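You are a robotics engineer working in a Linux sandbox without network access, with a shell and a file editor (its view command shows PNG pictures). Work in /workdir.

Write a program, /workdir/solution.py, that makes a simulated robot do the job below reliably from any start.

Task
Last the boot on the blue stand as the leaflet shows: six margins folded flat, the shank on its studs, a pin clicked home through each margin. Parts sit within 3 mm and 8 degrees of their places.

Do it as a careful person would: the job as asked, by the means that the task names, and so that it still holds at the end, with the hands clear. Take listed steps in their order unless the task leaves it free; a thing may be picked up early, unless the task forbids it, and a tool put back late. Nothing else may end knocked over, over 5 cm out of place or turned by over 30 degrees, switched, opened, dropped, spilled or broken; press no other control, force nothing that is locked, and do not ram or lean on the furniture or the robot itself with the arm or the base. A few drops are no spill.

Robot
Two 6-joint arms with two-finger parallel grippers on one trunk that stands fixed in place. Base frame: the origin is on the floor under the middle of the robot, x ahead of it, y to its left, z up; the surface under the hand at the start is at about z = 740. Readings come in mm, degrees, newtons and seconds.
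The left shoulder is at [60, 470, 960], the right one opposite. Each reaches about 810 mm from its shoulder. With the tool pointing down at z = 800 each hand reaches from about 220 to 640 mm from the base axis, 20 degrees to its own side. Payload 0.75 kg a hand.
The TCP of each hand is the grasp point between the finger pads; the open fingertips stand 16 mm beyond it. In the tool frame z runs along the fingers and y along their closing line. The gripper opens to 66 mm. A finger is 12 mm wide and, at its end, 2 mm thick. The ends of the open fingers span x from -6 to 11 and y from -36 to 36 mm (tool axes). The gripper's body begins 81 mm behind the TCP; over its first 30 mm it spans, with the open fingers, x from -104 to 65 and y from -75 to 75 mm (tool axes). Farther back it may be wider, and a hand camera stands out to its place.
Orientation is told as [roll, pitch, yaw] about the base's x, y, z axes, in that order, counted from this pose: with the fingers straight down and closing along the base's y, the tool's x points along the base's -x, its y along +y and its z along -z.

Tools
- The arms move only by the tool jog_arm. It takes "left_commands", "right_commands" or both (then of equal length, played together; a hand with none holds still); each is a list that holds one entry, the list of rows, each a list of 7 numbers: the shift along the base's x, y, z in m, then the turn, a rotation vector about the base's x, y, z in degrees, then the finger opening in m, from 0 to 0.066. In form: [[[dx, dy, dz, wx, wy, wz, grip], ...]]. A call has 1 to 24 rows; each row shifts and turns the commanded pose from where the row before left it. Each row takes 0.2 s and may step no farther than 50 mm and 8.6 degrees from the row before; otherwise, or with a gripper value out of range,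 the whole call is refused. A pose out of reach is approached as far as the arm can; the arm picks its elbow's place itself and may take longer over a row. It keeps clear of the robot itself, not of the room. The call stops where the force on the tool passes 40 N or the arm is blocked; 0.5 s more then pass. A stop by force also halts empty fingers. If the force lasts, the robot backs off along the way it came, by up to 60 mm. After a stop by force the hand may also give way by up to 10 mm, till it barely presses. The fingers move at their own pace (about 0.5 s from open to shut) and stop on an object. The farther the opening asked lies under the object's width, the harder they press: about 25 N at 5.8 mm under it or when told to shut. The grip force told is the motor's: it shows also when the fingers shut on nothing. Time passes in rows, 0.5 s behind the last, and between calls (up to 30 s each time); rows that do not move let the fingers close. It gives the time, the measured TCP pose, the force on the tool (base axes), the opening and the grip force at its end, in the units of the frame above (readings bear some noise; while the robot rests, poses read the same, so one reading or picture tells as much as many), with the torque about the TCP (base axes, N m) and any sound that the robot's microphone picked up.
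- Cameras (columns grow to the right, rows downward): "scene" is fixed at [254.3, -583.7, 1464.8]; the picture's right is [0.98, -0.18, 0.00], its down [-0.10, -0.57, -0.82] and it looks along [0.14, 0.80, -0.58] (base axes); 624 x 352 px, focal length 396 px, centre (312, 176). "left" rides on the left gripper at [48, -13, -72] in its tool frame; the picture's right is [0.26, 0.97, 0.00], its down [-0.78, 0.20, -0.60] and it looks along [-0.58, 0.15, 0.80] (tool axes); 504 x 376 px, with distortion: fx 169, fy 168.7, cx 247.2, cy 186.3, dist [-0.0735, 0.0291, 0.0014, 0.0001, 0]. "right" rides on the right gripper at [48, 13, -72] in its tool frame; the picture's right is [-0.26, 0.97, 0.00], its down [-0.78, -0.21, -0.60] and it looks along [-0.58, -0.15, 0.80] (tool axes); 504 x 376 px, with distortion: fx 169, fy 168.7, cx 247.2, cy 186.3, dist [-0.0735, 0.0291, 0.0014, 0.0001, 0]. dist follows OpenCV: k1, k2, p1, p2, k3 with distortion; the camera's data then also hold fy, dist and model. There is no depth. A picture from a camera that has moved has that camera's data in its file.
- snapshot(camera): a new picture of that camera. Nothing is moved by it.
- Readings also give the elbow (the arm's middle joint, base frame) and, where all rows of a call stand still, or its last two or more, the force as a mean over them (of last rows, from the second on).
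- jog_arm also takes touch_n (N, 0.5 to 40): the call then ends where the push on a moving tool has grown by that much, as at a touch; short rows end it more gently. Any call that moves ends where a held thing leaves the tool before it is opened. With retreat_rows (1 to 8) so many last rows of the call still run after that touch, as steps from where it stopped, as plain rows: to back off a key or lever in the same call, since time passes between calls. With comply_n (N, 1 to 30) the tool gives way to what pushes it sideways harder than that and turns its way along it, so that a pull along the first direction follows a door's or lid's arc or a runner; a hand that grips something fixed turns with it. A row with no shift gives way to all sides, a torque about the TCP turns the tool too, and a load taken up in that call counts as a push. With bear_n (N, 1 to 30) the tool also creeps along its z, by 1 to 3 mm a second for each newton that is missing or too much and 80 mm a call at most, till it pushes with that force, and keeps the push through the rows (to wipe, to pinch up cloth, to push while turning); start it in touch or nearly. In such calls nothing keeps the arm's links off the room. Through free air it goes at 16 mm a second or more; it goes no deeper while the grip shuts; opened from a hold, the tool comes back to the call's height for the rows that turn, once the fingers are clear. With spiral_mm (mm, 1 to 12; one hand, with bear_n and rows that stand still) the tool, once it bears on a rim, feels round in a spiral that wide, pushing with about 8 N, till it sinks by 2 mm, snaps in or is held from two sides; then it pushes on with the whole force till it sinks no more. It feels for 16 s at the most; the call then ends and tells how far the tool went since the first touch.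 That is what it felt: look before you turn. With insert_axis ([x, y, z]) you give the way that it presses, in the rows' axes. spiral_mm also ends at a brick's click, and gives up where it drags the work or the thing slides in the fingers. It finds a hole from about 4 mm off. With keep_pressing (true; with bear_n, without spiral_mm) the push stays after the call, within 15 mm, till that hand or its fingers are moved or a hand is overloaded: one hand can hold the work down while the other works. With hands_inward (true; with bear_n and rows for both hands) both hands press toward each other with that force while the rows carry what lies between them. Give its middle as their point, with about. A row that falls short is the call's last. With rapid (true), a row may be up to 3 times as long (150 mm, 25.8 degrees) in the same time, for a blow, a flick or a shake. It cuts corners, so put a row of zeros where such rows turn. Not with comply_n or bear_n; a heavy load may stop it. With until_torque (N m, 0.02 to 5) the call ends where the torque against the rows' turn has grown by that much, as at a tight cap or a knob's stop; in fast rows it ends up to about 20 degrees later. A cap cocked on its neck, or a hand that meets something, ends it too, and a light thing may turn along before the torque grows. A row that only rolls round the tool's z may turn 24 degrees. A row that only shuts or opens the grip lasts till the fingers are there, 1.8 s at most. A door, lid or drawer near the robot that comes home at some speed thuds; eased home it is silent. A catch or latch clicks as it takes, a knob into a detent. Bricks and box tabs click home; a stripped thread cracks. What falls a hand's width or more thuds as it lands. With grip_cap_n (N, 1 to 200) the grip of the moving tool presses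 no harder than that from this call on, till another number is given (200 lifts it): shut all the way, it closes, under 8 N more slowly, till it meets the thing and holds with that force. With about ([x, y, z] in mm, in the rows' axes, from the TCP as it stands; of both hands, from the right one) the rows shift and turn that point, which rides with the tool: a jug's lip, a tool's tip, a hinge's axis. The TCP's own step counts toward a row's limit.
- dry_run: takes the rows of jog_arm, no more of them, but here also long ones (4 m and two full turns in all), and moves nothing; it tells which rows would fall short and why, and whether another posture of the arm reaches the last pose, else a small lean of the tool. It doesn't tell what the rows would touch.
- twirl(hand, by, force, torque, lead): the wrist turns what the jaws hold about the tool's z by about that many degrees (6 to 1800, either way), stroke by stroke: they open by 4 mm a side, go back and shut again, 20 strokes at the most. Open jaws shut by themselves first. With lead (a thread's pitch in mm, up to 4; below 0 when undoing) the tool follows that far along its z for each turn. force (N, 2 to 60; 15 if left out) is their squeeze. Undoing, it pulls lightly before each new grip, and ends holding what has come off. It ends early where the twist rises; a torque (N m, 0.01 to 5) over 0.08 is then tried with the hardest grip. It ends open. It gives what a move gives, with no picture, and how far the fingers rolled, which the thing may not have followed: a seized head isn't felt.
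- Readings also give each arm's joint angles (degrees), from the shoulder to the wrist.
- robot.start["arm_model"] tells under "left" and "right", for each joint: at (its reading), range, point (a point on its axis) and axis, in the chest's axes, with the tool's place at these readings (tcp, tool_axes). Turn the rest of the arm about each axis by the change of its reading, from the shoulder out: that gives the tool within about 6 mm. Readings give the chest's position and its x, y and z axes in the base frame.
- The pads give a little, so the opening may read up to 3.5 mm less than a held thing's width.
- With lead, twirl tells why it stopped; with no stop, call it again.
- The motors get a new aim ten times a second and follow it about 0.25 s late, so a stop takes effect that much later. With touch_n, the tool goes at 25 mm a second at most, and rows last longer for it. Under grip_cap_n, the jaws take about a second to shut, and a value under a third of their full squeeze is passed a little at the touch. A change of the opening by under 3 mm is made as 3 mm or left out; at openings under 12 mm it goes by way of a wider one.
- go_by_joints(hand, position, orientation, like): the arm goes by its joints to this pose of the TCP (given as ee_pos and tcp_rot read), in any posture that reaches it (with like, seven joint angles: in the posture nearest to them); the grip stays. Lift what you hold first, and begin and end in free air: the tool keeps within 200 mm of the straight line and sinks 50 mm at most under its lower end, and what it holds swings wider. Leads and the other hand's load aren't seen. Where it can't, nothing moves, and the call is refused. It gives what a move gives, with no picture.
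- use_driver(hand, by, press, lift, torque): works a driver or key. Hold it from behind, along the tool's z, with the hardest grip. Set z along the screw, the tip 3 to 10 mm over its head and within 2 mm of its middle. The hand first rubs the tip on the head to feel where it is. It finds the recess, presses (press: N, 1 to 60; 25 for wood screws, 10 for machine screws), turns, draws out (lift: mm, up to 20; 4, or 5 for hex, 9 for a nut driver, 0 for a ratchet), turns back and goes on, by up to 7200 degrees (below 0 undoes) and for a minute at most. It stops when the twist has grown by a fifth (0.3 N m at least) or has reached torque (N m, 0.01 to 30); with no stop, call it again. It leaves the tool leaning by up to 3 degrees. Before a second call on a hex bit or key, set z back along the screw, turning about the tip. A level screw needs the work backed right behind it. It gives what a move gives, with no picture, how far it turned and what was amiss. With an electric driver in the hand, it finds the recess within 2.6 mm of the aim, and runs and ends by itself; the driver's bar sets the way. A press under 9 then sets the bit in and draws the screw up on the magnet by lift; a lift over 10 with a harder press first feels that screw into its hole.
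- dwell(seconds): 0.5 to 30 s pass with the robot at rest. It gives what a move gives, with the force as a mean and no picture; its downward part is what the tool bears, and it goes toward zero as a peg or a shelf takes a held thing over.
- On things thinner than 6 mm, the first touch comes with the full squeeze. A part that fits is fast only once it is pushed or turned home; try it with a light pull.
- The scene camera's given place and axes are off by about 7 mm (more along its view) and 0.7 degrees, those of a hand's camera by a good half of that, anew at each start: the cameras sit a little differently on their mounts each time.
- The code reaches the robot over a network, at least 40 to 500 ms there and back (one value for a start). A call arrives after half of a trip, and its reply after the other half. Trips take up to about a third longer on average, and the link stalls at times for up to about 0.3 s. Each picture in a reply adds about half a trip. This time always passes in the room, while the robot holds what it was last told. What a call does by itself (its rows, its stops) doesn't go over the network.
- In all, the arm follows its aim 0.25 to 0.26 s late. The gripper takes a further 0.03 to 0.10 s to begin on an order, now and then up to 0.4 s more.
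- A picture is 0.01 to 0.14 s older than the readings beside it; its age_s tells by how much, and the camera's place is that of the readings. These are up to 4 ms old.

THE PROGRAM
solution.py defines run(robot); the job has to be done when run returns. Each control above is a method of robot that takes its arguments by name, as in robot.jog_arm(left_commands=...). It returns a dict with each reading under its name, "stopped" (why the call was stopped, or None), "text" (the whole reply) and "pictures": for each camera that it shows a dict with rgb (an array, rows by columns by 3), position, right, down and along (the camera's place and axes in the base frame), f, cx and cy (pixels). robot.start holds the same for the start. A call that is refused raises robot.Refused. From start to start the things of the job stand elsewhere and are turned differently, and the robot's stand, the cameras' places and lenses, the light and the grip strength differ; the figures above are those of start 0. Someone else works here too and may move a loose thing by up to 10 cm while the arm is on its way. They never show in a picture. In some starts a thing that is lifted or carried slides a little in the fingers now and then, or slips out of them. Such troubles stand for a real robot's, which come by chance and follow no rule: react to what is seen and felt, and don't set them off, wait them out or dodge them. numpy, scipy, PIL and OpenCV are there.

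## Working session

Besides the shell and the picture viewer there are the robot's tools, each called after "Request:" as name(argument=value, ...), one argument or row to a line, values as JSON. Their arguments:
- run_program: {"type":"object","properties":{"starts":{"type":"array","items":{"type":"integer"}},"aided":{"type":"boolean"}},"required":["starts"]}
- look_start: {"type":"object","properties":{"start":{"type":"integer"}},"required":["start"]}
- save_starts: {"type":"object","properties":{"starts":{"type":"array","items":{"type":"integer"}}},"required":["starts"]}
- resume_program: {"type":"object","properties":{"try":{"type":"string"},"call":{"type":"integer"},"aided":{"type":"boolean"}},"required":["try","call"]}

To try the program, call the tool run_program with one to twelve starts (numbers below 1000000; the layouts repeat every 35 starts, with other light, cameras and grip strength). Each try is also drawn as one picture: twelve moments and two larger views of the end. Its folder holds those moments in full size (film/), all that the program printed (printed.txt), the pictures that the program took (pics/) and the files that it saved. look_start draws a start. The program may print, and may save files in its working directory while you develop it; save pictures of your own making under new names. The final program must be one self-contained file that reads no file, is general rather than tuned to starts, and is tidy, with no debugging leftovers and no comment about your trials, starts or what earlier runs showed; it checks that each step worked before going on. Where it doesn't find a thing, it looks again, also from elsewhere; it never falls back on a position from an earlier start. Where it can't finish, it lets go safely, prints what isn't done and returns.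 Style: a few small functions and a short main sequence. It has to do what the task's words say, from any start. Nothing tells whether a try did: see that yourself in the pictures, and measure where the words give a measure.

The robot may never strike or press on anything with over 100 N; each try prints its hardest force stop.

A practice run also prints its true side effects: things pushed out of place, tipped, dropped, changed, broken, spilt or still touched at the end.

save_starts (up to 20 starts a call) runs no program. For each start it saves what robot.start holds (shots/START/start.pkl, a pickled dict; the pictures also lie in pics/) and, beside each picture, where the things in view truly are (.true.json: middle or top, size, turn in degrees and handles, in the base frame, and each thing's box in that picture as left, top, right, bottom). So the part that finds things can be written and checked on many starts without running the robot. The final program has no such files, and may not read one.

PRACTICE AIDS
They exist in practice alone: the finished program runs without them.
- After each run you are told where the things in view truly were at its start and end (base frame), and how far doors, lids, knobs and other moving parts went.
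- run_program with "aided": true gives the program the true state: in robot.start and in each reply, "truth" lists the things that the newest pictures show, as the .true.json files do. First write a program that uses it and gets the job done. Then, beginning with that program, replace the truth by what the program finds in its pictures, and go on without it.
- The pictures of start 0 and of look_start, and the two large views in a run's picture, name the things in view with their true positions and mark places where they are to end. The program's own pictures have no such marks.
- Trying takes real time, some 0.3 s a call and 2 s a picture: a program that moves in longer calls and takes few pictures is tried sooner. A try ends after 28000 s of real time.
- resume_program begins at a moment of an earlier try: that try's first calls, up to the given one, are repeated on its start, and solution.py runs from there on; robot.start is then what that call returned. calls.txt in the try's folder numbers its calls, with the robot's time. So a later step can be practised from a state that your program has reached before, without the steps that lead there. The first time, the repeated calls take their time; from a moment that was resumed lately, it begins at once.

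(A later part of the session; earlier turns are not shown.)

```bash
cd /workdir && cat > dev/sum.sh <<'EOF'
#!/bin/sh
# compact digest of tries
for r in /workdir/runs/$1*; do echo "== $r"; grep '^\[' $r/printed.txt | grep 'TROUBLE\|TEXT\|cost\|_sinks False\|shank_sinks\|DONE\|END\|NOT\|press_on\|miss' | grep -v 'heard: snap' | sed 's/ (the readings are.*//; s/, approached as far as the arm can//' | cut -c1-150; done
EOF
dev/sum.sh 022
```

```text
== /workdir/runs/022_start42
[134 234s] cheapest cost 18.4 (no hand gets a grip on the shank)
[168 294s] take NOT HELD left h-79 t25
[197 340s] shank_sinks True 0.6 at [-0.7  0.7]
[211 359s] press_on 10:1.6
[287 489s]   TROUBLE in locate_pin a pin is not plain to see
[489 852s] cheapest cost 16.3 (no hand gets a grip on the pin)
[634 1085s] DONE
[634 1085s] END real 716 s, cpu 35 s, 100 pictures
== /workdir/runs/022_start47
[162 268s] shank_sinks True 2.3 at [-0.4  0.4]
[180 290s] press_on 10:0.8
[222 372s]   TROUBLE in locate_pin a pin is not plain to see
[522 910s] take NOT HELD right h86 t35
[530 935s] cheapest cost 13.3 (the left camera gets no view)
[532 937s] cheapest cost 35.7 (no hand gets a grip on the pin)
[542 949s] take NOT HELD left h21 t25
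[688 1218s] DONE
[688 1218s] END real 802 s, cpu 38 s, 103 pictures
== /workdir/runs/022_start63
[135 233s] cheapest cost 12.5 (no hand gets a grip on the shank)
[190 326s] shank_sinks True 0.7 at [-0.6  1.1]
[203 345s] press_on 10:1.3
[214 371s]   TROUBLE in locate_pin a pin is not plain to see
[361 626s] cheapest cost 30.9 (no hand gets a grip on the pin)
[373 648s] take NOT HELD right h17 t45
[380 672s]   TROUBLE in locate_pin a pin is not plain to see
[402 710s] cheapest cost 16.5 (the left camera gets no view)
[421 754s] cheapest cost 12.4 (no hand gets a grip on the pin)
[435 777s] take NOT HELD right h-116 t-35
[443 803s] cheapest cost 16.1 (no hand gets a grip on the pin)
[456 823s] TEXT ['stopped in row 3 (right hand): the force on the tool passed its limit at 40 N
[458 826s] take NOT HELD right h64 t35
[466 851s] cheapest cost 18.3 (no hand gets a grip on the pin)
[476 870s] TEXT ['stopped in row 4 (right hand): the force on the tool passed its limit at 40 N
[479 874s] take NOT HELD right h-115 t-35
[487 900s] cheapest cost 20.0 (no hand gets a grip on the pin)
[556 1027s] cheapest cost 37.0 (no hand gets a grip on the pin)
[565 1041s] TEXT ['right hand out of reach: row 2 (row 2: joint 2 at its end (1 is at the shoulder); short by 9.0 mm and 1.0 degrees)']
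[566 1042s] TEXT ['right hand out of reach: row 2 (row 2: joint 2 at its end (1 is at the shoulder); short by 7.0 mm and 1.0 degrees)']
[694 1275s] cheapest cost 13.0 (no hand gets a grip on the pin)
[762 1387s] DONE
[762 1387s] END real 899 s, cpu 40 s, 123 pictures
== /workdir/runs/022_start64
[147 276s] shank_sinks True 2.0 at [0.6 0.3]
[161 297s] press_on 10:0.6
[193 363s] pin_sinks False h-89 t56 from [0.7 0.3] to [0.9 0. ] 6:10.6
[202 373s] pin_sinks False h-90 t56 from [ 0.3 -1.5] to [ 0.5 -1.5] 6:10.6
[210 383s] pin_sinks False h-89 t55 from [-0.4  1.3] to [-0.4  1.3] 6:10.5
[218 392s] pin_sinks False h-90 t55 from [-2.1 -2.2] to [-1.8 -2.1] 6:8.3 9:8.4 12:8.4
[227 402s] pin_sinks False h-90 t55 from [-0.7  3.4] to [-0.7  3.4] 6:10.3
[260 448s] press_on 10:-0.0 13:-3.5
[315 553s] TEXT ['stopped in row 2 (left hand): the held thing left the tool; the commanded pose is now the measured one']
[317 563s]   TROUBLE in set_pin the pin has slipped
[379 692s] TEXT ['stopped in row 14 (left hand): the held thing left the tool; the commanded pose is now the measured one']
[381 699s]   TROUBLE in set_pin the pin has slipped
[453 842s] TEXT ['stopped in row 1 (left hand): the force on the tool passed its limit at 40 N
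[460 850s] pin_sinks False h-90 t43 from [ 1.9 -1.2] to [ 1.8 -1.2] 6:18.1
[469 859s] TEXT ['stopped in row 1 (left hand): the force on the tool passed its limit at 40 N
[475 866s] pin_sinks False h-90 t43 from [ 1.1 -0.2] to [ 1.2 -0.2] 6:18.1
[485 877s] TEXT ['stopped in row 1 (left hand): the force on the tool passed its limit at 40 N
[490 883s] pin_sinks False h-90 t43 from [0.4 0.7] to [0.5 0.7] 6:18.2
[502 896s] TEXT ['stopped in row 1 (left hand): the force on the tool passed its limit at 42 N
[505 900s] pin_sinks False h-90 t44 from [ 0.2 -2.4] to [ 0.2 -2.7] 6:17.8
[511 907s] TEXT ['stopped in row 1 (left hand): the force on the tool passed its limit at 40 N
[516 912s] TEXT ['stopped in row 1 (left hand): the force on the tool passed its limit at 45 N
[520 916s] TEXT ['stopped in row 6 (left hand): the force on the tool passed its limit at 40 N
[521 918s] pin_sinks False h-89 t44 from [ 1.1 -0.8] to [ 1.2 -0.9] 6:25.1
[527 925s] TEXT ['stopped in row 1 (left hand): the force on the tool passed its limit at 43 N
[536 937s] pin_sinks False h-88 t45 from [1.9 1.7] to [1.8 1.6] 6:25.8
[540 942s] TEXT ['stopped in row 1 (left hand): the force on the tool passed its limit at 40 N
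[544 946s] TEXT ['stopped in row 1 (left hand): the force on the tool passed its limit at 42 N
[547 949s] TEXT ['stopped in row 1 (left hand): the force on the tool passed its limit at 40 N
[550 953s] TEXT ['stopped in row 7 (left hand): the force on the tool passed its limit at 40 N
[551 955s] pin_sinks False h-89 t44 from [-0.5  2. ] to [-0.3  2.1] 6:25.9
[557 962s] TEXT ['stopped in row 1 (left hand): the force on the tool passed its limit at 41 N
[560 965s] TEXT ['stopped in row 1 (left hand): the force on the tool passed its limit at 40 N
[564 969s] TEXT ['stopped in row 1 (left hand): the force on the tool passed its limit at 40 N
[566 974s] pin_sinks False h-88 t44 from [0.4 0.9] to [0.5 0.9] 6:26.0
[571 980s] TEXT ['stopped in row 1 (left hand): the force on the tool passed its limit at 40 N
[573 982s] TEXT ['stopped in row 1 (left hand): the force on the tool passed its limit at 40 N
[576 985s] TEXT ['stopped in row 1 (left hand): the force on the tool passed its limit at 41 N
[579 988s] TEXT ['stopped in row 1 (left hand): the force on the tool passed its limit at 42 N
[581 992s] TEXT ['stopped in row 11 (left hand): the force on the tool passed its limit at 40 N
[582 993s] pin_sinks False h-88 t44 from [ 0.3 -0.4] to [ 0.5 -0.7] 6:31.3
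[587 1000s] TEXT ['stopped in row 1 (left hand): the force on the tool passed its limit at 49 N
[590 1003s] TEXT ['stopped in row 1 (left hand): the force on the tool passed its limit at 47 N
[593 1006s] TEXT ['stopped in row 1 (left hand): the force on the tool passed its limit at 45 N
[596 1010s] TEXT ['stopped in row 5 (left hand): the force on the tool passed its limit at 40 N
[597 1011s] pin_sinks False h-88 t44 from [-0.4 -1.8] to [-0.2 -1.8] 6:30.9
[601 1017s] TEXT ['stopped in row 1 (left hand): the force on the tool passed its limit at 40 N
[604 1020s] TEXT ['stopped in row 1 (left hand): the force on the tool passed its limit at 42 N
[607 1023s] TEXT ['stopped in row 1 (left hand): the force on the tool passed its limit at 45 N
[610 1026s] TEXT ['stopped in row 1 (left hand): the force on the tool passed its limit at 43 N
[612 1031s] pin_sinks False h-87 t46 from [-0.4 -0.5] to [-0.5 -0.6] 6:31.3
[616 1037s] TEXT ['stopped in row 1 (left hand): the force on the tool passed its limit at 40 N
[619 1040s] TEXT ['stopped in row 1 (left hand): the force on the tool passed its limit at 43 N
[622 1043s] TEXT ['stopped in row 1 (left hand): the force on the tool passed its limit at 43 N
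[625 1046s] TEXT ['stopped in row 1 (left hand): the force on the tool passed its limit at 42 N
[627 1051s] pin_sinks False h-87 t45 from [1.1 4.1] to [1.1 3.9] 6:30.4
[632 1057s] TEXT ['stopped in row 1 (left hand): the force on the tool passed its limit at 40 N
[634 1059s] TEXT ['stopped in row 1 (left hand): the force on the tool passed its limit at 40 N
[637 1062s] TEXT ['stopped in row 1 (left hand): the force on the tool passed its limit at 45 N
[640 1066s] TEXT ['stopped in row 1 (left hand): the force on the tool passed its limit at 42 N
[642 1069s] TEXT ['stopped in row 11 (left hand): the force on the tool passed its limit at 40 N
[643 1071s] pin_sinks False h-87 t44 from [0.3 4.4] to [0.3 4.5] 6:29.2
[647 1076s] TEXT ['stopped in row 1 (left hand): the force on the tool passed its limit at 40 N
[650 1080s] TEXT ['stopped in row 1 (left hand): the force on the tool passed its limit at 46 N
[653 1083s] TEXT ['stopped in row 1 (left hand): the force on the tool passed its limit at 43 N
[656 1086s] TEXT ['stopped in row 1 (left hand): the force on the tool passed its limit at 41 N
[658 1091s] pin_sinks False h-87 t45 from [-0.5  2.8] to [-0.4  3.4] 6:29.5
[669 1105s] pin_sinks False h-90 t42 from [-13.    0.8] to [-12.4   2.5] 6:8.3 9:8.1 12:8.1
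[678 1114s] pin_sinks False h-90 t41 from [-13.3  -1. ] to [-13.2  -0.9] 6:11.0
[687 1125s] pin_sinks False h-90 t42 from [-12.1  -0.4] to [-10.5   1. ] 6:8.9 9:8.4 12:8.4
[698 1137s] pin_sinks False h-90 t42 from [-10.7  -1.3] to [-10.3  -1. ] 6:8.7 9:8.6 12:8.6
[706 1147s] pin_sinks False h-91 t42 from [-10.5   0.1] to [-10.2   0.4] 6:8.4 9:8.3 12:8.2
[714 1156s] pin_sinks False h-90 t42 from [-8.8 -0.9] to [-9.7 -0.8] 6:8.4 9:8.2 12:8.2
[716 1159s]   TROUBLE in set_pin the pin does not go in
[825 1387s]   TROUBLE in locate_pin a pin is not plain to see
[1036 1818s] DONE
[1036 1818s] END real 1303 s, cpu 44 s, 141 pictures
```

```bash
cd /workdir && ls && wc -l src/*.py && ls runs | tail -20 && ls runs/022_start64 runs/022_start64/film
```

```text
dev
mk.sh
mont.py
pics
runs
shots
solution.py
src
src_v1
start0
tab.py
up.py
v
    38 src/dbg.py
  1353 src/lib.py
   280 src/p1_arm.py
   168 src/p2_room.py
   178 src/p3_see.py
   134 src/p4_cal.py
   189 src/p5_find.py
   188 src/p6_handle.py
   216 src/p7_job.py
    15 src/t1.py
    66 src/t2.py
  2825 total
017_start38
017_start45
017_start56
018_start35
018_start38
018_start45
018_start56
019_start19
020_start39
020_start52
020_start60
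020_start67
021_start36
021_start49
021_start62
021_start87
022_start42
022_start47
022_start63
022_start64
runs/022_start64:
calls.txt
film
film.png
log.pkl
pics
printed.txt
solution.py

runs/022_start64/film:
00_0s.png
01_61s.png
02_101s.png
03_176s.png
04_279s.png
05_429s.png
06_597s.png
07_827s.png
08_1018s.png
09_1255s.png
10_1477s.png
11_1818s.png
```

```bash
cd /workdir && cat src/p1_arm.py
```

```text
"""Last the boot: fold six margins, set the shank on its studs, click six pins home.

Lengths are in mm, angles in degrees, forces in N. The arms first calibrate themselves with
their hand cameras; everything is then looked at again just before it is touched.
"""
from collections import namedtuple
from heapq import heappop, heappush
from itertools import combinations, product

import cv2
import numpy as np
from scipy import linalg, ndimage, optimize

RAD = np.pi / 180
ORIGIN, UP = np.zeros(3), np.array([0, 0, 1.])
TABLE, RAILS, SOLE = 740., 762., 916.      # heights of the table, of the shank on its rails and of the insole


class Trouble(Exception):
    """A step did not come off."""


# ---------------------------------------------------------------- geometry

def rx(a):
    c, s = np.cos(a * RAD), np.sin(a * RAD)
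    return np.array([[1, 0, 0], [0, c, -s], [0, s, c]])


def ry(a):
    c, s = np.cos(a * RAD), np.sin(a * RAD)
    return np.array([[c, 0, s], [0, 1, 0], [-s, 0, c]])


def rz(a):
    c, s = np.cos(a * RAD), np.sin(a * RAD)
    return np.array([[c, -s, 0], [s, c, 0], [0, 0, 1]])


def turn(vector):
    return cv2.Rodrigues(np.asarray(vector, float) * RAD)[0]


def rotvec(R):
    return cv2.Rodrigues(R)[0].ravel() / RAD


def norm(v):
    return np.linalg.norm(v, axis=-1)


def unit(v):
    return np.asarray(v, float) / norm(v)[..., None]


def bearing(v):
    return np.arctan2(v[1], v[0]) / RAD


def attitude(heading, tilt):
    """Tool axes with a level closing line; tilt > 0 leans the fingertips ahead, camera side low."""
    return rz(heading) @ ry(-tilt) @ np.diag([-1., 1., -1.])


class Pose(namedtuple('Pose', 'at axes')):
    """A place and three axes (the columns). A part's first axis runs along it, a pin's to its point."""

    def __call__(self, local):
        return self.at + np.asarray(local, float) @ self.axes.T

    def __mul__(self, other):
        return Pose(self(other.at), self.axes @ other.axes)

    def inverse(self):
        return Pose(-self.at @ self.axes, self.axes.T)

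    def moved(self, shift):
        return Pose(self.at + shift, self.axes)


# ---------------------------------------------------------------- the arms

SHOULDER = {'left': np.array([60, 470, 960.]), 'right': np.array([60, -470, 960.])}
UPPER, BEND, FORE, HAND = 305.94, 11.31, 300., 199.8
FLANGE = np.array([[0, 0, 1.], [0, 1, 0], [-1, 0, 0]])
LOW, HIGH = np.array([[-170, -100, 8, -160, 8, -168.], [170, 70, 150, 160, 120, 168.]])
SOFT = np.array([0.5, 0.26, 0.15, 1., 0.3, 1.])      # degrees that each joint gives per N m
TIP = np.array([3.4, 0, 16.])                        # middle of the fingers' ends, tool frame
TIP_EDGE = np.array([4.9, 0, 0])                     # from there to a fingertip's corner


def chain(shoulder, q):
    """The tool's pose, and a point and the direction of each joint's axis."""
    waist = rz(q[0])
    forearm = waist @ ry(q[1] + q[2] - 90)
    rolled = forearm @ rx(q[3])
    axes = rolled @ ry(q[4]) @ rx(q[5]) @ FLANGE
    elbow = shoulder + UPPER * (waist @ ry(q[1] + BEND))[:, 2]
    wrist = elbow + FORE * forearm[:, 0]
    return (Pose(wrist + HAND * axes[:, 2], axes), np.array([shoulder, shoulder, elbow, wrist, wrist, wrist]),
            np.array([UP, waist[:, 1], waist[:, 1], forearm[:, 0], rolled[:, 1], axes[:, 2]]))


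def jacobian(q, point=(0, 0, 0)):
    tool, places, axes = chain(ORIGIN, q)
    return np.vstack([np.cross(axes, tool(point) - places).T * RAD, axes.T])


def joints_for(shoulder, tool):
    """Joint angles for a tool pose; None if it is out of reach."""
    w = tool([0, 0, -HAND]) - shoulder
    d = norm(w)
    if not 120 < d < UPPER + FORE - 6:
        return None
    waist = bearing(w)
    upper = (np.arctan2(norm(w[:2]), w[2]) - np.arccos((UPPER**2 + d**2 - FORE**2) / (2 * UPPER * d))) / RAD - BEND
    elbow = np.arccos((d**2 - UPPER**2 - FORE**2) / (2 * UPPER * FORE)) / RAD + BEND
    M = (rz(waist) @ ry(upper + elbow - 90)).T @ tool.axes @ FLANGE.T
    q = np.array([waist, upper, elbow, bearing([-M[2, 0], M[1, 0]]),
                  np.arccos(np.clip(M[0, 0], -1, 1)) / RAD, bearing([M[0, 2], M[0, 1]])])
    return q if (q > LOW).all() and (q < HIGH).all() else None


def slack(q):
    """How far each joint's aim lies from where it rests, and its play in friction to either side."""
    tool, places, _ = chain(ORIGIN, q)
    load = 9.81e-3 * norm((0.74 * places[2] + 1.21 * places[3] + 76 * tool.axes[:, 2])[:2])
    return (np.array([0, -0.05 - 0.13 * load, -0.1, 0, 0, 0]),
            np.array([0.13, 0.5 + 0.08 * load, 0.45, 0.17, 0.24, 0.13]))


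def corner(tool):
    """The lower corner of the fingers' ends, tool frame."""
    return TIP - np.sign(tool.axes[2, 0]) * TIP_EDGE


def placed(point, at, axes):
    """The tool pose with these axes that has this point of the tool at that place."""
    return Pose(at - axes @ point, axes)


class Arm:
    """One arm. `error` is its calibration: joint offsets, the camera's shift and turn, the shoulder's shift."""

    def __init__(self, robot, side):
        self.robot, self.side = robot, side
        self.error, self.opening, self.way = np.zeros(15), 66., np.zeros(6)
        self.kind, self.held = None, None        # what it carries, and that part's pose in the tool frame
        self.clicks = 0
        self.read(robot.start)
        self.aim = self.raw + slack(self.raw)[0]
        picture = robot.start['pictures'][side]
        U, _, V = np.linalg.svd(np.array([picture['right'], picture['down'], picture['along']]).T)
        self.mount = Pose(np.array([48.4, -12.6 if side == 'left' else 12.6, -72.4]), self.tool.axes.T @ U @ V)

    @property
    def q(self):
        return self.raw + self.error[:6]

    @property
    def shoulder(self):
        return SHOULDER[self.side] + self.error[12:]

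    @property
    def tool(self):
        return chain(self.shoulder, self.q)[0]

    def read(self, reply):
        side = self.side
        q = np.delete(reply[side + '_joint angles'], 2) * ([-1, 1, 1, -1, 1, -1] if side == 'left' else 1)
        tool, J = chain(SHOULDER[side], q)[0], jacobian(q)
        roll, pitch, yaw = reply[side + '_tcp_rot']
        axes = rz(yaw) @ ry(pitch) @ rx(roll) @ attitude(0, 0)
        miss = np.r_[reply[side + '_ee_pos'] - tool.at, rotvec(axes @ tool.axes.T)]
        self.raw = q + np.linalg.solve(J.T @ J + np.eye(6), J.T @ miss)
        self.width = reply[side + '_gripper_width']
        text = reply.get('text', '')
        self.stopped, self.clicked = reply.get('stopped') or 'out of reach' in text, 'heard: snap' in text
        self.clicks += self.clicked

    def send(self, aims, hold=0):
        """Lead the motors through these joint aims, then stand still for some rows."""
        rows, last = [], chain(ORIGIN, self.aim)[0]
        for aim in aims:
            tool = chain(ORIGIN, aim)[0]
            shift, spin = tool.at - last.at, rotvec(tool.axes @ last.axes.T)
            n = int(max(norm(shift) / 48, norm(spin) / 8.3)) + 1
            rows += [[*map(float, shift / n / 1000), *map(float, spin / n), self.opening / 1000]] * n
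            last, self.aim = tool, aim
        rows += [[0.] * 6 + [self.opening / 1000]] * hold
        for first in range(0, len(rows), 24):
            self.read(self.robot.jog_arm(**{self.side + '_commands': [rows[first:first + 24]]}))
            if self.stopped:
                self.aim = self.raw.copy()
                return

    def follow(self, path, hold=0, touching=False):
        """Go through these joint angles, aiming ahead of each joint by its sag and friction."""
        before, reached, aim, aims = self.q, self.q, self.aim, []
        for q in path:
            sag, play = slack(q)
            moves = np.abs(q - reached) > 0.05
            self.way = np.where(moves, np.sign(q - reached), self.way)
            reached = np.where(moves, q, reached)
            aim = np.where(moves, q - self.error[:6] + sag + self.way * play, aim)
            aims.append(aim)
        self.send(aims, hold)
        if not touching and not self.stopped:
            sag, play = slack(self.q)
            lead = self.aim - self.raw - sag
            usual = np.where(np.abs(self.q - before) > 0.15, self.way * play, lead.clip(-play, play))
            self.aim = self.aim - 0.7 * (lead - usual)

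    def joints(self, tool):
        q = joints_for(self.shoulder, tool)
        if q is None:
            raise Trouble('the %s arm does not reach that far' % self.side)
        return q

    def glide(self, goal, step=6., touching=False):
        """Go to a tool pose along a straight line. A stretched arm's friction may stop it on the way."""
        for _ in range(3):
            start = self.tool.at
            n = int(norm(goal.at - start) / step) + 1
            self.follow([self.joints(Pose(start + (goal.at - start) * k / n, goal.axes)) for k in range(1, n + 1)],
                        touching=touching)
            if touching or not self.stopped:
                return

    def nudge(self, point, at, touching=False):
        """Bring a point of the tool a few mm on, sparing the stiff joints a change of direction."""
        J, miss = jacobian(self.q, point)[:3], at - self.tool(point)
        ease = np.array([1, 0.15, 0.5, 1.5, 2, 0.3])
        for _ in range(2):
            step = ease * (J.T @ np.linalg.solve(J @ np.diag(ease) @ J.T + 0.02 * np.eye(3), miss))
            ease = ease * np.where(step * self.way < 0, [0.6, 0.05, 0.2, 0.7, 0.6, 1], 1)
        self.follow([self.q + step], touching=touching)

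    def settle(self, goal, point=TIP, within=0.5):
        """Bring a point of the tool to where it is in the goal pose, in free air. Asks less with each try."""
        q = self.joints(goal)
        for count in range(10):
            miss, askew = norm(goal(point) - self.tool(point)), norm(rotvec(goal.axes @ self.tool.axes.T))
            if miss > 4 or askew > 1.6:
                self.follow([q])
            elif miss > within + 0.025 * count ** 2:
                self.nudge(point, goal(point))
            else:
                return

    def press(self, force, point, ahead=0.5):
        """Push with a point of the tool, and go on by `ahead` if what it touches gives way."""
        J = jacobian(self.q, point)
        sag, play = slack(self.q)
        step = np.linalg.solve(J.T @ J + 1e-3 * np.eye(6), J[:3].T @ unit(force))
        self.way = np.sign(step)
        aim = self.raw + sag + (step / 0.03).clip(-1, 1) * play + step * ahead + SOFT * (J[:3].T @ force) / RAD / 1000
        self.send([(self.aim + aim) / 2, aim], hold=1)

    def touch(self, point, force=6.):
        """Let a point of the tool sink till it rests on something. Gives its height there."""
        for _ in range(6):
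            height = self.tool(point)[2]
            self.press(-force * UP, point, ahead=1.)
            if height - self.tool(point)[2] < 0.4:
                break
        return self.tool(point)[2]

    def relax(self):
        self.send([self.raw + slack(self.raw)[0]], hold=1)

    def grip(self, opening):
        if opening != self.opening:
            self.opening = float(opening)
            self.send([], hold=3)

    def snap(self):
        return View(self, self.robot.snapshot(camera=self.side)['pictures'][self.side])
```

```bash
cd /workdir && cat src/p6_handle.py
```

```text
# ---------------------------------------------------------------- handling the parts

# rest: how high its middle lies over what bears it; bite: how far the fingertips reach below that; width: the least
# opening of a sound grip; ends: its outermost points; grips: the hand's headings against it and its tilts; ready: the
# grips to set it with.
Kind = namedtuple('Kind', 'name rest bite width ends grips ready grip_cost locate spot berths')
SEAT = np.array([0.35, 19.1, 2.])        # the shank's middle on its studs, told like the boot's boxes
HOVER = 30 * UP                          # where the hand pauses over a grip
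HOME = 13.                               # the height of a pin head's middle over the insole once it has clicked


def lean(held):
    """The angle from the tool's x to a held part's axis, towards the tool's z."""
    return bearing(held.axes[::2, 0])


def level_tilt(held):
    """The hand's tilt at which a held part is level."""
    return (80 - lean(held)) % 180 - 80


def pin_berths(room, held):
    """The tool poses that have the held pin home in the next hole."""
    home = room.boot(DOTS[next_hole(room)] + HOME * UP)
    if not 28 < lean(held) < 66:
        return []
    return [placed(held.at, home, attitude(heading, 90 - lean(held))) for heading in range(-90, 91, 15)]


def shank_berths(room, held):
    """The tool poses that have the held shank on its studs; none if the fingertips would meet the insole first."""
    yaw = bearing(room.boot.axes @ (DOTS[8] - DOTS[7]))
    tools = [placed(held.at, room.boot(SEAT), attitude(yaw + half, level_tilt(held))) for half in (0, 180)]
    return [tool for tool in tools if tool(corner(tool))[2] > SOLE - 2.5]


def next_hole(room):
    return next(k for k in (3, 4, 5, 0, 1, 2) if k not in room.pinned)


def pin_grip_cost(pin, slant, tilt):
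    return ((tilt - 12) / 45) ** 2 + min(12 * slant ** 2, 4) + 6 * (slant > 0.5)


def shank_grip_cost(shank, slant, tilt):
    """Off its rails, slanted fingers ride up over the shank's thin edge."""
    return ((tilt - 12) / 12) ** 2 + (25 if abs(shank.at[2] - RAILS) < 6 else 200) * slant ** 2


PIN = Kind('pin', 6., 5., 7., np.array([[-10, 0, 0], [22, 0, 0]]),
           list(product((0, 12, 25, 45, 80, 100, 135, 155, 168), (0, 180), range(-35, 56, 10))), [(180, -35)],
           pin_grip_cost, lambda room, pin: locate_pin(room, pin.at), spot_pin, pin_berths)
SHANK = Kind('shank', 2., 3.5, 9.5, np.array([[-48, 0, 0], [48, 0, 0]]),
             list(product((0, 15, 30, 150, 165), (0, 180), range(-10, 41, 5))), [(0, 15), (180, 15)],
             shank_grip_cost, locate_shank, spot_shank, shank_berths)


def grip_pose(kind, part, skew, tilt):
    """The tool pose for a grip at this angle to a part: by its sides or, at about a right angle, by its ends."""
    depth = (kind.bite - TIP_EDGE[0] * abs(np.sin(tilt * RAD))) / np.cos(tilt * RAD)
    endwise = abs(np.sin(skew * RAD) * part.axes[:2, 0] @ part.axes[:2, 0]) > 0.8
    return placed(TIP - depth * UP, part(kind.ends.mean(0) * endwise), attitude(bearing(part.axes[:, 0]) + skew, tilt))


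def gape(tool, part):
    """How far the fingers open for a grip."""
    return np.clip(10 + 38 * abs(part.axes[:, 0] @ tool.axes[:, 1]), 26, 44)


def in_hand(tool, part):
    """A part's pose in the tool frame once the pads have centred and squared it, unless they hold it by its ends."""
    local = tool.inverse() * part
    return local if abs(local.axes[1, 0]) > 0.9 else Pose(local.at * [1, 0, 1], ry(-bearing(local.axes[::2, 0])))


def easiest_berth(room, kind, held):
    distance = room.obstacles()
    return min(((strain(room.left, tool.moved(7 * UP), distance, 20), tool) for tool in kind.berths(room, held)),
               key=lambda option: option[0], default=(np.inf, None))


def grip_options(room, kind, part):
    """Cost, arm, tool pose, and whether the part can be set from that grip without being laid down again."""
    distance, upright = room.obstacles(but=part.at), abs(part.axes[2, 0]) > 0.8
    grips = product(range(0, 180, 15), (0, 180), (-35, 35, 45, 55)) if upright else kind.grips
    for (skew, half, tilt), arm in product(grips, room.arms):
        tool = grip_pose(kind, part, skew + half, tilt)
        opening = gape(tool, part)
        cost = strain(arm, tool.moved(UP), distance, opening) / 2
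        if cost < np.inf:
            cost += (strain(arm, tool.moved(UP), distance, opening - 14) + strain(arm, tool.moved(HOVER), distance, opening)) / 2
            cost += kind.grip_cost(part, abs(part.axes[:, 0] @ tool.axes[:, 1]), tilt)
            cost += sum(6 for bad in room.mishaps if norm(bad.at - tool.at) < 20 and norm(rotvec(bad.axes @ tool.axes.T)) < 18)
            held = in_hand(tool, part)
            yield cost + 8 + (max(0, -35 - level_tilt(held), level_tilt(held) - 55) / 4) ** 2, arm, tool, False
            if arm is room.left and opening < 28:
                yield cost + easiest_berth(room, kind, held)[0] / 2, arm, tool, True


def check_hold(arm):
    if arm.width < arm.kind.width:
        raise Trouble('the %s has slipped' % arm.kind.name)


def look_at_hold(arm):
    """Make sure that the part is still in the fingers, and see how far along it has slid."""
    check_hold(arm)
    part = arm.tool * arm.held
    slide = part.inverse()(arm.kind.spot(arm.snap(), part, part.axes).at)[0]
    arm.held = arm.held.moved(slide * arm.held.axes[:, 0])


def take(arm, room, kind, part, tool):
    """Pick a part up after a last look at it; off the rails the fingertips feel for its height. False for a poor grip."""
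    room.mishaps.append(tool)
    arm.opening = gape(tool, part)
    travel(arm, room, tool.moved(HOVER))
    seen = kind.spot(arm.snap(), part, rz(bearing(part.axes[:, 0])))
    tool, tip = tool.moved(seen.at - part.at), corner(tool)
    arm.glide(tool.moved(10 * UP))
    arm.settle(tool.moved(10 * UP))
    arm.glide(tool.moved(UP), step=3, touching=True)
    if abs(seen.at[2] - RAILS) > 6 and abs(seen.axes[2, 0]) < 0.1:
        seen = Pose(np.r_[seen.at[:2], arm.touch(tip) + kind.rest], seen.axes)
        arm.press(-2 * UP, tip, ahead=0.)
    else:
        arm.settle(tool, within=0.6)
    if arm.tool(tip)[2] < tool(tip)[2] + 3.5:
        arm.grip(0)
    if arm.opening or arm.width < kind.width:
        arm.grip(gape(tool, part))
        arm.glide(arm.tool.moved(HOVER), step=8)
        return False
    arm.kind, arm.held = kind, in_hand(arm.tool, seen)
    room.pins = [pin for pin in room.pins if norm(pin - part.at) > 14]
    arm.glide(arm.tool.moved(HOVER), step=8)
    check_hold(arm)
    room.mishaps.pop()
    return True


def let_go(arm, play=15):
    arm.relax()
    arm.grip(arm.width + play)
    arm.held = None
    arm.glide(arm.tool.moved(HOVER), step=8)


def laying_options(arm, room):
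    """Cost and tool pose for laying the held part on a free spot where the left hand gets a good grip."""
    distance, kind, held = room.obstacles(), arm.kind, arm.held
    around = level_grid(kind.ends.mean(0), (kind.ends[1, 0] - kind.ends.mean(0)[0] + 26, 28), 14.).reshape(-1, 3)
    for x, y, heading in product(range(-150, 51, 33), range(-410, 81, 35), range(-180, 180, 20)):
        spot = room.boot([x, y, TABLE - SOLE + kind.rest])
        tool = placed(held.at, spot, attitude(heading, np.clip(level_tilt(held), -38, 58)))
        part = Pose(spot, rz(bearing(tool.axes @ held.axes[:, 0])))
        if max(stretch(arm, tool), stretch(room.left, tool) - 130) < 590 and distance(part(around)).min() > kind.rest - 0.1:
            onward = min(strain(room.left, grip_pose(kind, part, *grip).moved(UP), distance, 26) for grip in kind.ready)
            aside = max(room.overhang(end) for end in part(around)) / 10 + ((y + 150) / 200) ** 2
            yield onward + aside + strain(arm, tool.moved(2 * UP), distance, 26), tool


def lay_down(arm, room):
    """Lay the held part on the table. Gives its pose there."""
    _, tool = cheapest(laying_options(arm, room), 'there is no free spot on the table')
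    travel(arm, room, tool.moved(HOVER))
    arm.glide(tool.moved(3 * UP))
    arm.touch(TIP, 4.)
    at = arm.tool * arm.held
    part = Pose(np.r_[at.at[:2], TABLE + arm.kind.rest], rz(bearing(at.axes[:, 0])))
    let_go(arm)
    if arm.kind is PIN:
        room.pins.append(part.at)
    return part


def fetch(room, kind, part):
    """Get a part into the left hand so that it can be set, by way of the table if need be."""
    for _ in range(5):
        part = kind.locate(room, part)
        _, arm, tool, ready = cheapest(grip_options(room, kind, part), 'no hand gets a grip on the %s' % kind.name)
        if take(arm, room, kind, part, tool):
            if ready and arm.width < 15 and easiest_berth(room, kind, arm.held)[0] < np.inf:
                return
            part = lay_down(arm, room)
    raise Trouble('the left hand gets no good grip on the %s' % kind.name)
```

```bash
cd /workdir && cat src/p7_job.py
```

```text
# ---------------------------------------------------------------- the steps of the job

HINGES = np.array([[-40.3, -53, 2], [-35.5, 0, 2], [-31, 53, 2], [39.3, -53, 2], [35.8, 0, 2], [31.6, 53, 2]])


def shut_fingers_over(room, places):
    """Bring the left hand's shut fingers over the first of these places. Gives tool axes that suit them all."""
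    arm, distance = room.left, room.obstacles(but=places[-1])
    _, axes = cheapest(((sum(strain(arm, placed(TIP, at + 28 * UP, attitude(heading, tilt)), distance, 0) for at in places)
                         + ((tilt - 12) / 12) ** 2 + (heading / 60) ** 2, attitude(heading, tilt))
                        for heading, tilt in product(range(-90, 46, 15), range(5, 36, 10))), 'the left hand does not reach the sole')
    over = placed(TIP, places[0] + 28 * UP, axes)
    if arm.opening == 0 and norm(arm.tool.at - over.at) < 130 and norm(rotvec(arm.tool.axes @ axes.T)) < 20:
        arm.glide(over, step=15)
    else:
        travel(arm, room, over)
        arm.grip(0)
    arm.settle(over, within=1.5)
    return axes


def fold(room, k):
    """Sweep a margin over with the shut fingers and press it down. True if it then lies low."""
    arm, inward = room.left, np.array([-np.sign(HINGES[k, 0]), 0, 0])
    outside, over, down = (room.boot(HINGES[k] + ahead * inward + height * UP) for ahead, height in ((-15, 10), (6, 10), (12, 5)))
    axes = shut_fingers_over(room, [outside, down])
    tip = corner(arm.tool)
    arm.glide(placed(TIP, outside, axes), step=4)
    arm.glide(placed(TIP, over, axes), step=4, touching=True)
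    arm.glide(placed(tip, down, axes), step=4, touching=True)
    arm.touch(tip)
    arm.press(-14 * UP, tip)
    height = arm.tool(tip)[2] - SOLE
    arm.relax()
    arm.glide(arm.tool.moved(36 * UP), step=12)
    return height < 5


def covered(room, view, k):
    """Whether a margin covers the white insole to both sides of its hole."""
    grey = view.colours(room.boot(np.array([[DOTS[k] + [0, y, 2] for y in (-12, -8, 8, 12)],
                                            [[x, y, 0] for x in (-8, 8) for y in (-88, -80)]]))).mean(2)
    return np.median(grey[0]) < 0.6 * np.median(grey[1])


def fold_side(room, margins):
    for _ in range(3):
        low = [fold(room, k) for k in margins]
        view = look(room.left, room, room.boot([0, -10, 0]), 150, held_like(-80, 10), 15)
        margins = [k for k, flat in zip(margins, low) if not (flat and covered(room, view, k))]
        if not margins:
            return
    raise Trouble('a margin will not lie flat')


def seek(room, clear, sinks):
    """Carry the held part to its berth and set it down from this height, at the likeliest spot left, till it sinks."""
    arm = room.left
    _, berth = easiest_berth(room, arm.kind, arm.held)
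    home, drift = berth(arm.held.at), np.zeros(3)
    spots = level_grid(ORIGIN, (10, 5), 0.5).reshape(-1, 3)
    odds = (1 + norm(spots / [3.5, 2, 1]) ** 2) ** -2.5
    spots = spots @ rz(bearing(berth.axes[:, 1]) - 90).T
    travel(arm, room, berth.moved((clear + 20) * UP))
    for count in range(20):
        if count % 4 == 0:
            look_at_hold(arm)
        point = arm.held(arm.kind.ends[1] * (arm.kind is PIN))
        hole = placed(arm.held.at, home, berth.axes)(point)
        spot = spots[((norm(spots[:, None] - spots) < 1.6) @ odds).argmax()]
        over = placed(point, hole + spot - drift + (clear + 2) * UP, berth.axes)
        arm.glide(over.moved(UP), step=4)
        arm.settle(over, point, 0.7)
        arm.glide(placed(point, over(point) - 5 * UP, arm.tool.axes), step=2, touching=True)
        if sinks(arm, point, hole[2]):
            return
        landed = (arm.tool(point) - hole) * [1, 1, 0]
        odds, drift = odds * (1 - 0.9 * np.exp(-(norm(spots - landed) / 1.8) ** 4)), drift + (landed - spot).clip(-2, 2) / 2
        arm.relax()
        arm.glide(arm.tool.moved(7 * UP), step=4)
        check_hold(arm)
    raise Trouble('the %s does not go in' % arm.kind.name)


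def shank_sinks(arm, point, seat):
    return arm.touch(point, 5.) - seat < 3.3


def pin_sinks(arm, point, home):
    """Push harder and harder for as long as the pin is deeper than its point could be beside the hole."""
    for force in (6, 9, 12, 15, 18, 21, 24, 27):
        arm.press(-force * UP, point)
        if arm.clicked:
            arm.press(-min(force, 21) * UP, point)
            return True
        if arm.tool(point)[2] - home > (9.8 if force < 10 else 7):
            return False
    return True


def press_on(room, at, force):
    """Press with the shut fingers on something whose top is at this place, till it clicks or bears that force."""
    arm = room.left
    axes = shut_fingers_over(room, [at])
    arm.glide(placed(TIP, at + 7 * UP, axes))
    arm.settle(placed(TIP, at + 7 * UP, axes))
    arm.touch(TIP)
    for push in range(10, force + 1, 3):
        arm.press(-push * UP, TIP)
        if arm.clicked or arm.stopped:
            break
    arm.relax()
    arm.glide(arm.tool.moved(30 * UP), step=12)


def studs_show(room, view):
    """Whether the brass of both studs shows."""
    patches = [view.colours(level_grid(room.boot(stud + 2 * UP), (1.5, 1.5), 0.5)) for stud in DOTS[7:]]
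    return all(((patch[..., :2].mean(2) - patch[..., 2]) / (patch.mean(2) + 30)).max() > 0.2 for patch in patches)


def set_shank(room):
    fetch(room, SHANK, room.shank)
    seek(room, 7, shank_sinks)
    let_go(room.left, 7)
    press_on(room, room.boot(SEAT + 3 * UP), 10)
    views = list(boot_views(room))
    seat = Pose(room.boot(SEAT), room.boot.axes @ rz(-90))
    score, seen = best_shank(views, seat, (8, 8), 0.5, range(8), range(-6, 7, 2))
    if score < 1 or norm(seen.at - seat.at) > 4 or not any(studs_show(room, view) for view in views):
        raise Trouble('the shank is not on its studs')
    room.seated = True


def set_pin(room):
    if not room.pins:
        raise Trouble('no more pins are to be seen')
    at = min(room.pins, key=lambda pin: (sum(norm(pin - tried) < 15 for tried in room.tried), pin[0]))
    room.tried.append(at)
    fetch(room, PIN, Pose(at, np.eye(3)))
    clicks = room.left.clicks
    seek(room, 11.5, pin_sinks)
    hole = next_hole(room)
    let_go(room.left)
    if room.left.clicks == clicks:
        press_on(room, room.boot(DOTS[hole] + (HOME + 14) * UP), 28)
    if room.left.clicks == clicks:
        raise Trouble('a pin has not clicked')
    room.pinned.append(hole)


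def inspect(room):
    """Look at the finished work, and press again on a pin that stands high."""
    seen = triangulate(list(boot_views(room)))
    for hole in room.pinned:
        home = room.boot(DOTS[hole] + HOME * UP)
        pin = min(seen, key=lambda at: norm(at - home), default=ORIGIN)
        if norm(pin - home) > 12:
            print('the pin in hole %d has clicked, but the last look does not show it' % (hole + 1))
        elif pin[2] - home[2] > 2.5:
            press_on(room, home + 12 * UP, 22)


def prepare(room):
    survey(room, calibrate(room))


def free_hands(room):
    """Lay down whatever is held and take the hands away."""
    for arm in room.arms:
        arm.relax()
        if joints_for(arm.shoulder, arm.tool.moved(HOVER)) is not None:
            arm.glide(arm.tool.moved(HOVER))
    for arm in room.arms:
        if arm.held:
            lay_down(arm, room)
        park(arm, room)


def persist(step, room, *details, attempts=8):
    """Do a step; when it goes wrong, free the hands, look round and begin it again."""
    for attempt in range(1, attempts + 1):
        try:
            if attempt > 1:
                room.rounds += 1
                free_hands(room)
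                if room.shank:
                    look_round(room)
            return step(room, *details)
        except Trouble as trouble:
            print('%s, attempt %d: %s' % (step.__name__, attempt, trouble))
            if attempt == attempts:
                raise


def left_to_do(room):
    return ['folding the margins'] * (not room.folded) + ['the shank'] * (not room.seated) + ['%d pins' % (6 - len(room.pinned))]


def run(robot):
    room = Room(robot)
    try:
        persist(prepare, room, attempts=3)
        persist(fold_side, room, [0, 1, 2])
        persist(fold_side, room, [3, 4, 5])
        room.folded = True
        persist(set_shank, room)
        for _ in range(6):
            persist(set_pin, room)
        inspect(room)
    except (Trouble, robot.Refused) as trouble:
        print('Stopped, as %s. Not done: %s.' % (trouble, ', '.join(left_to_do(room))))
    try:
        free_hands(room)
    except (Trouble, robot.Refused) as trouble:
        print('The hands are not parked, as %s.' % trouble)
```

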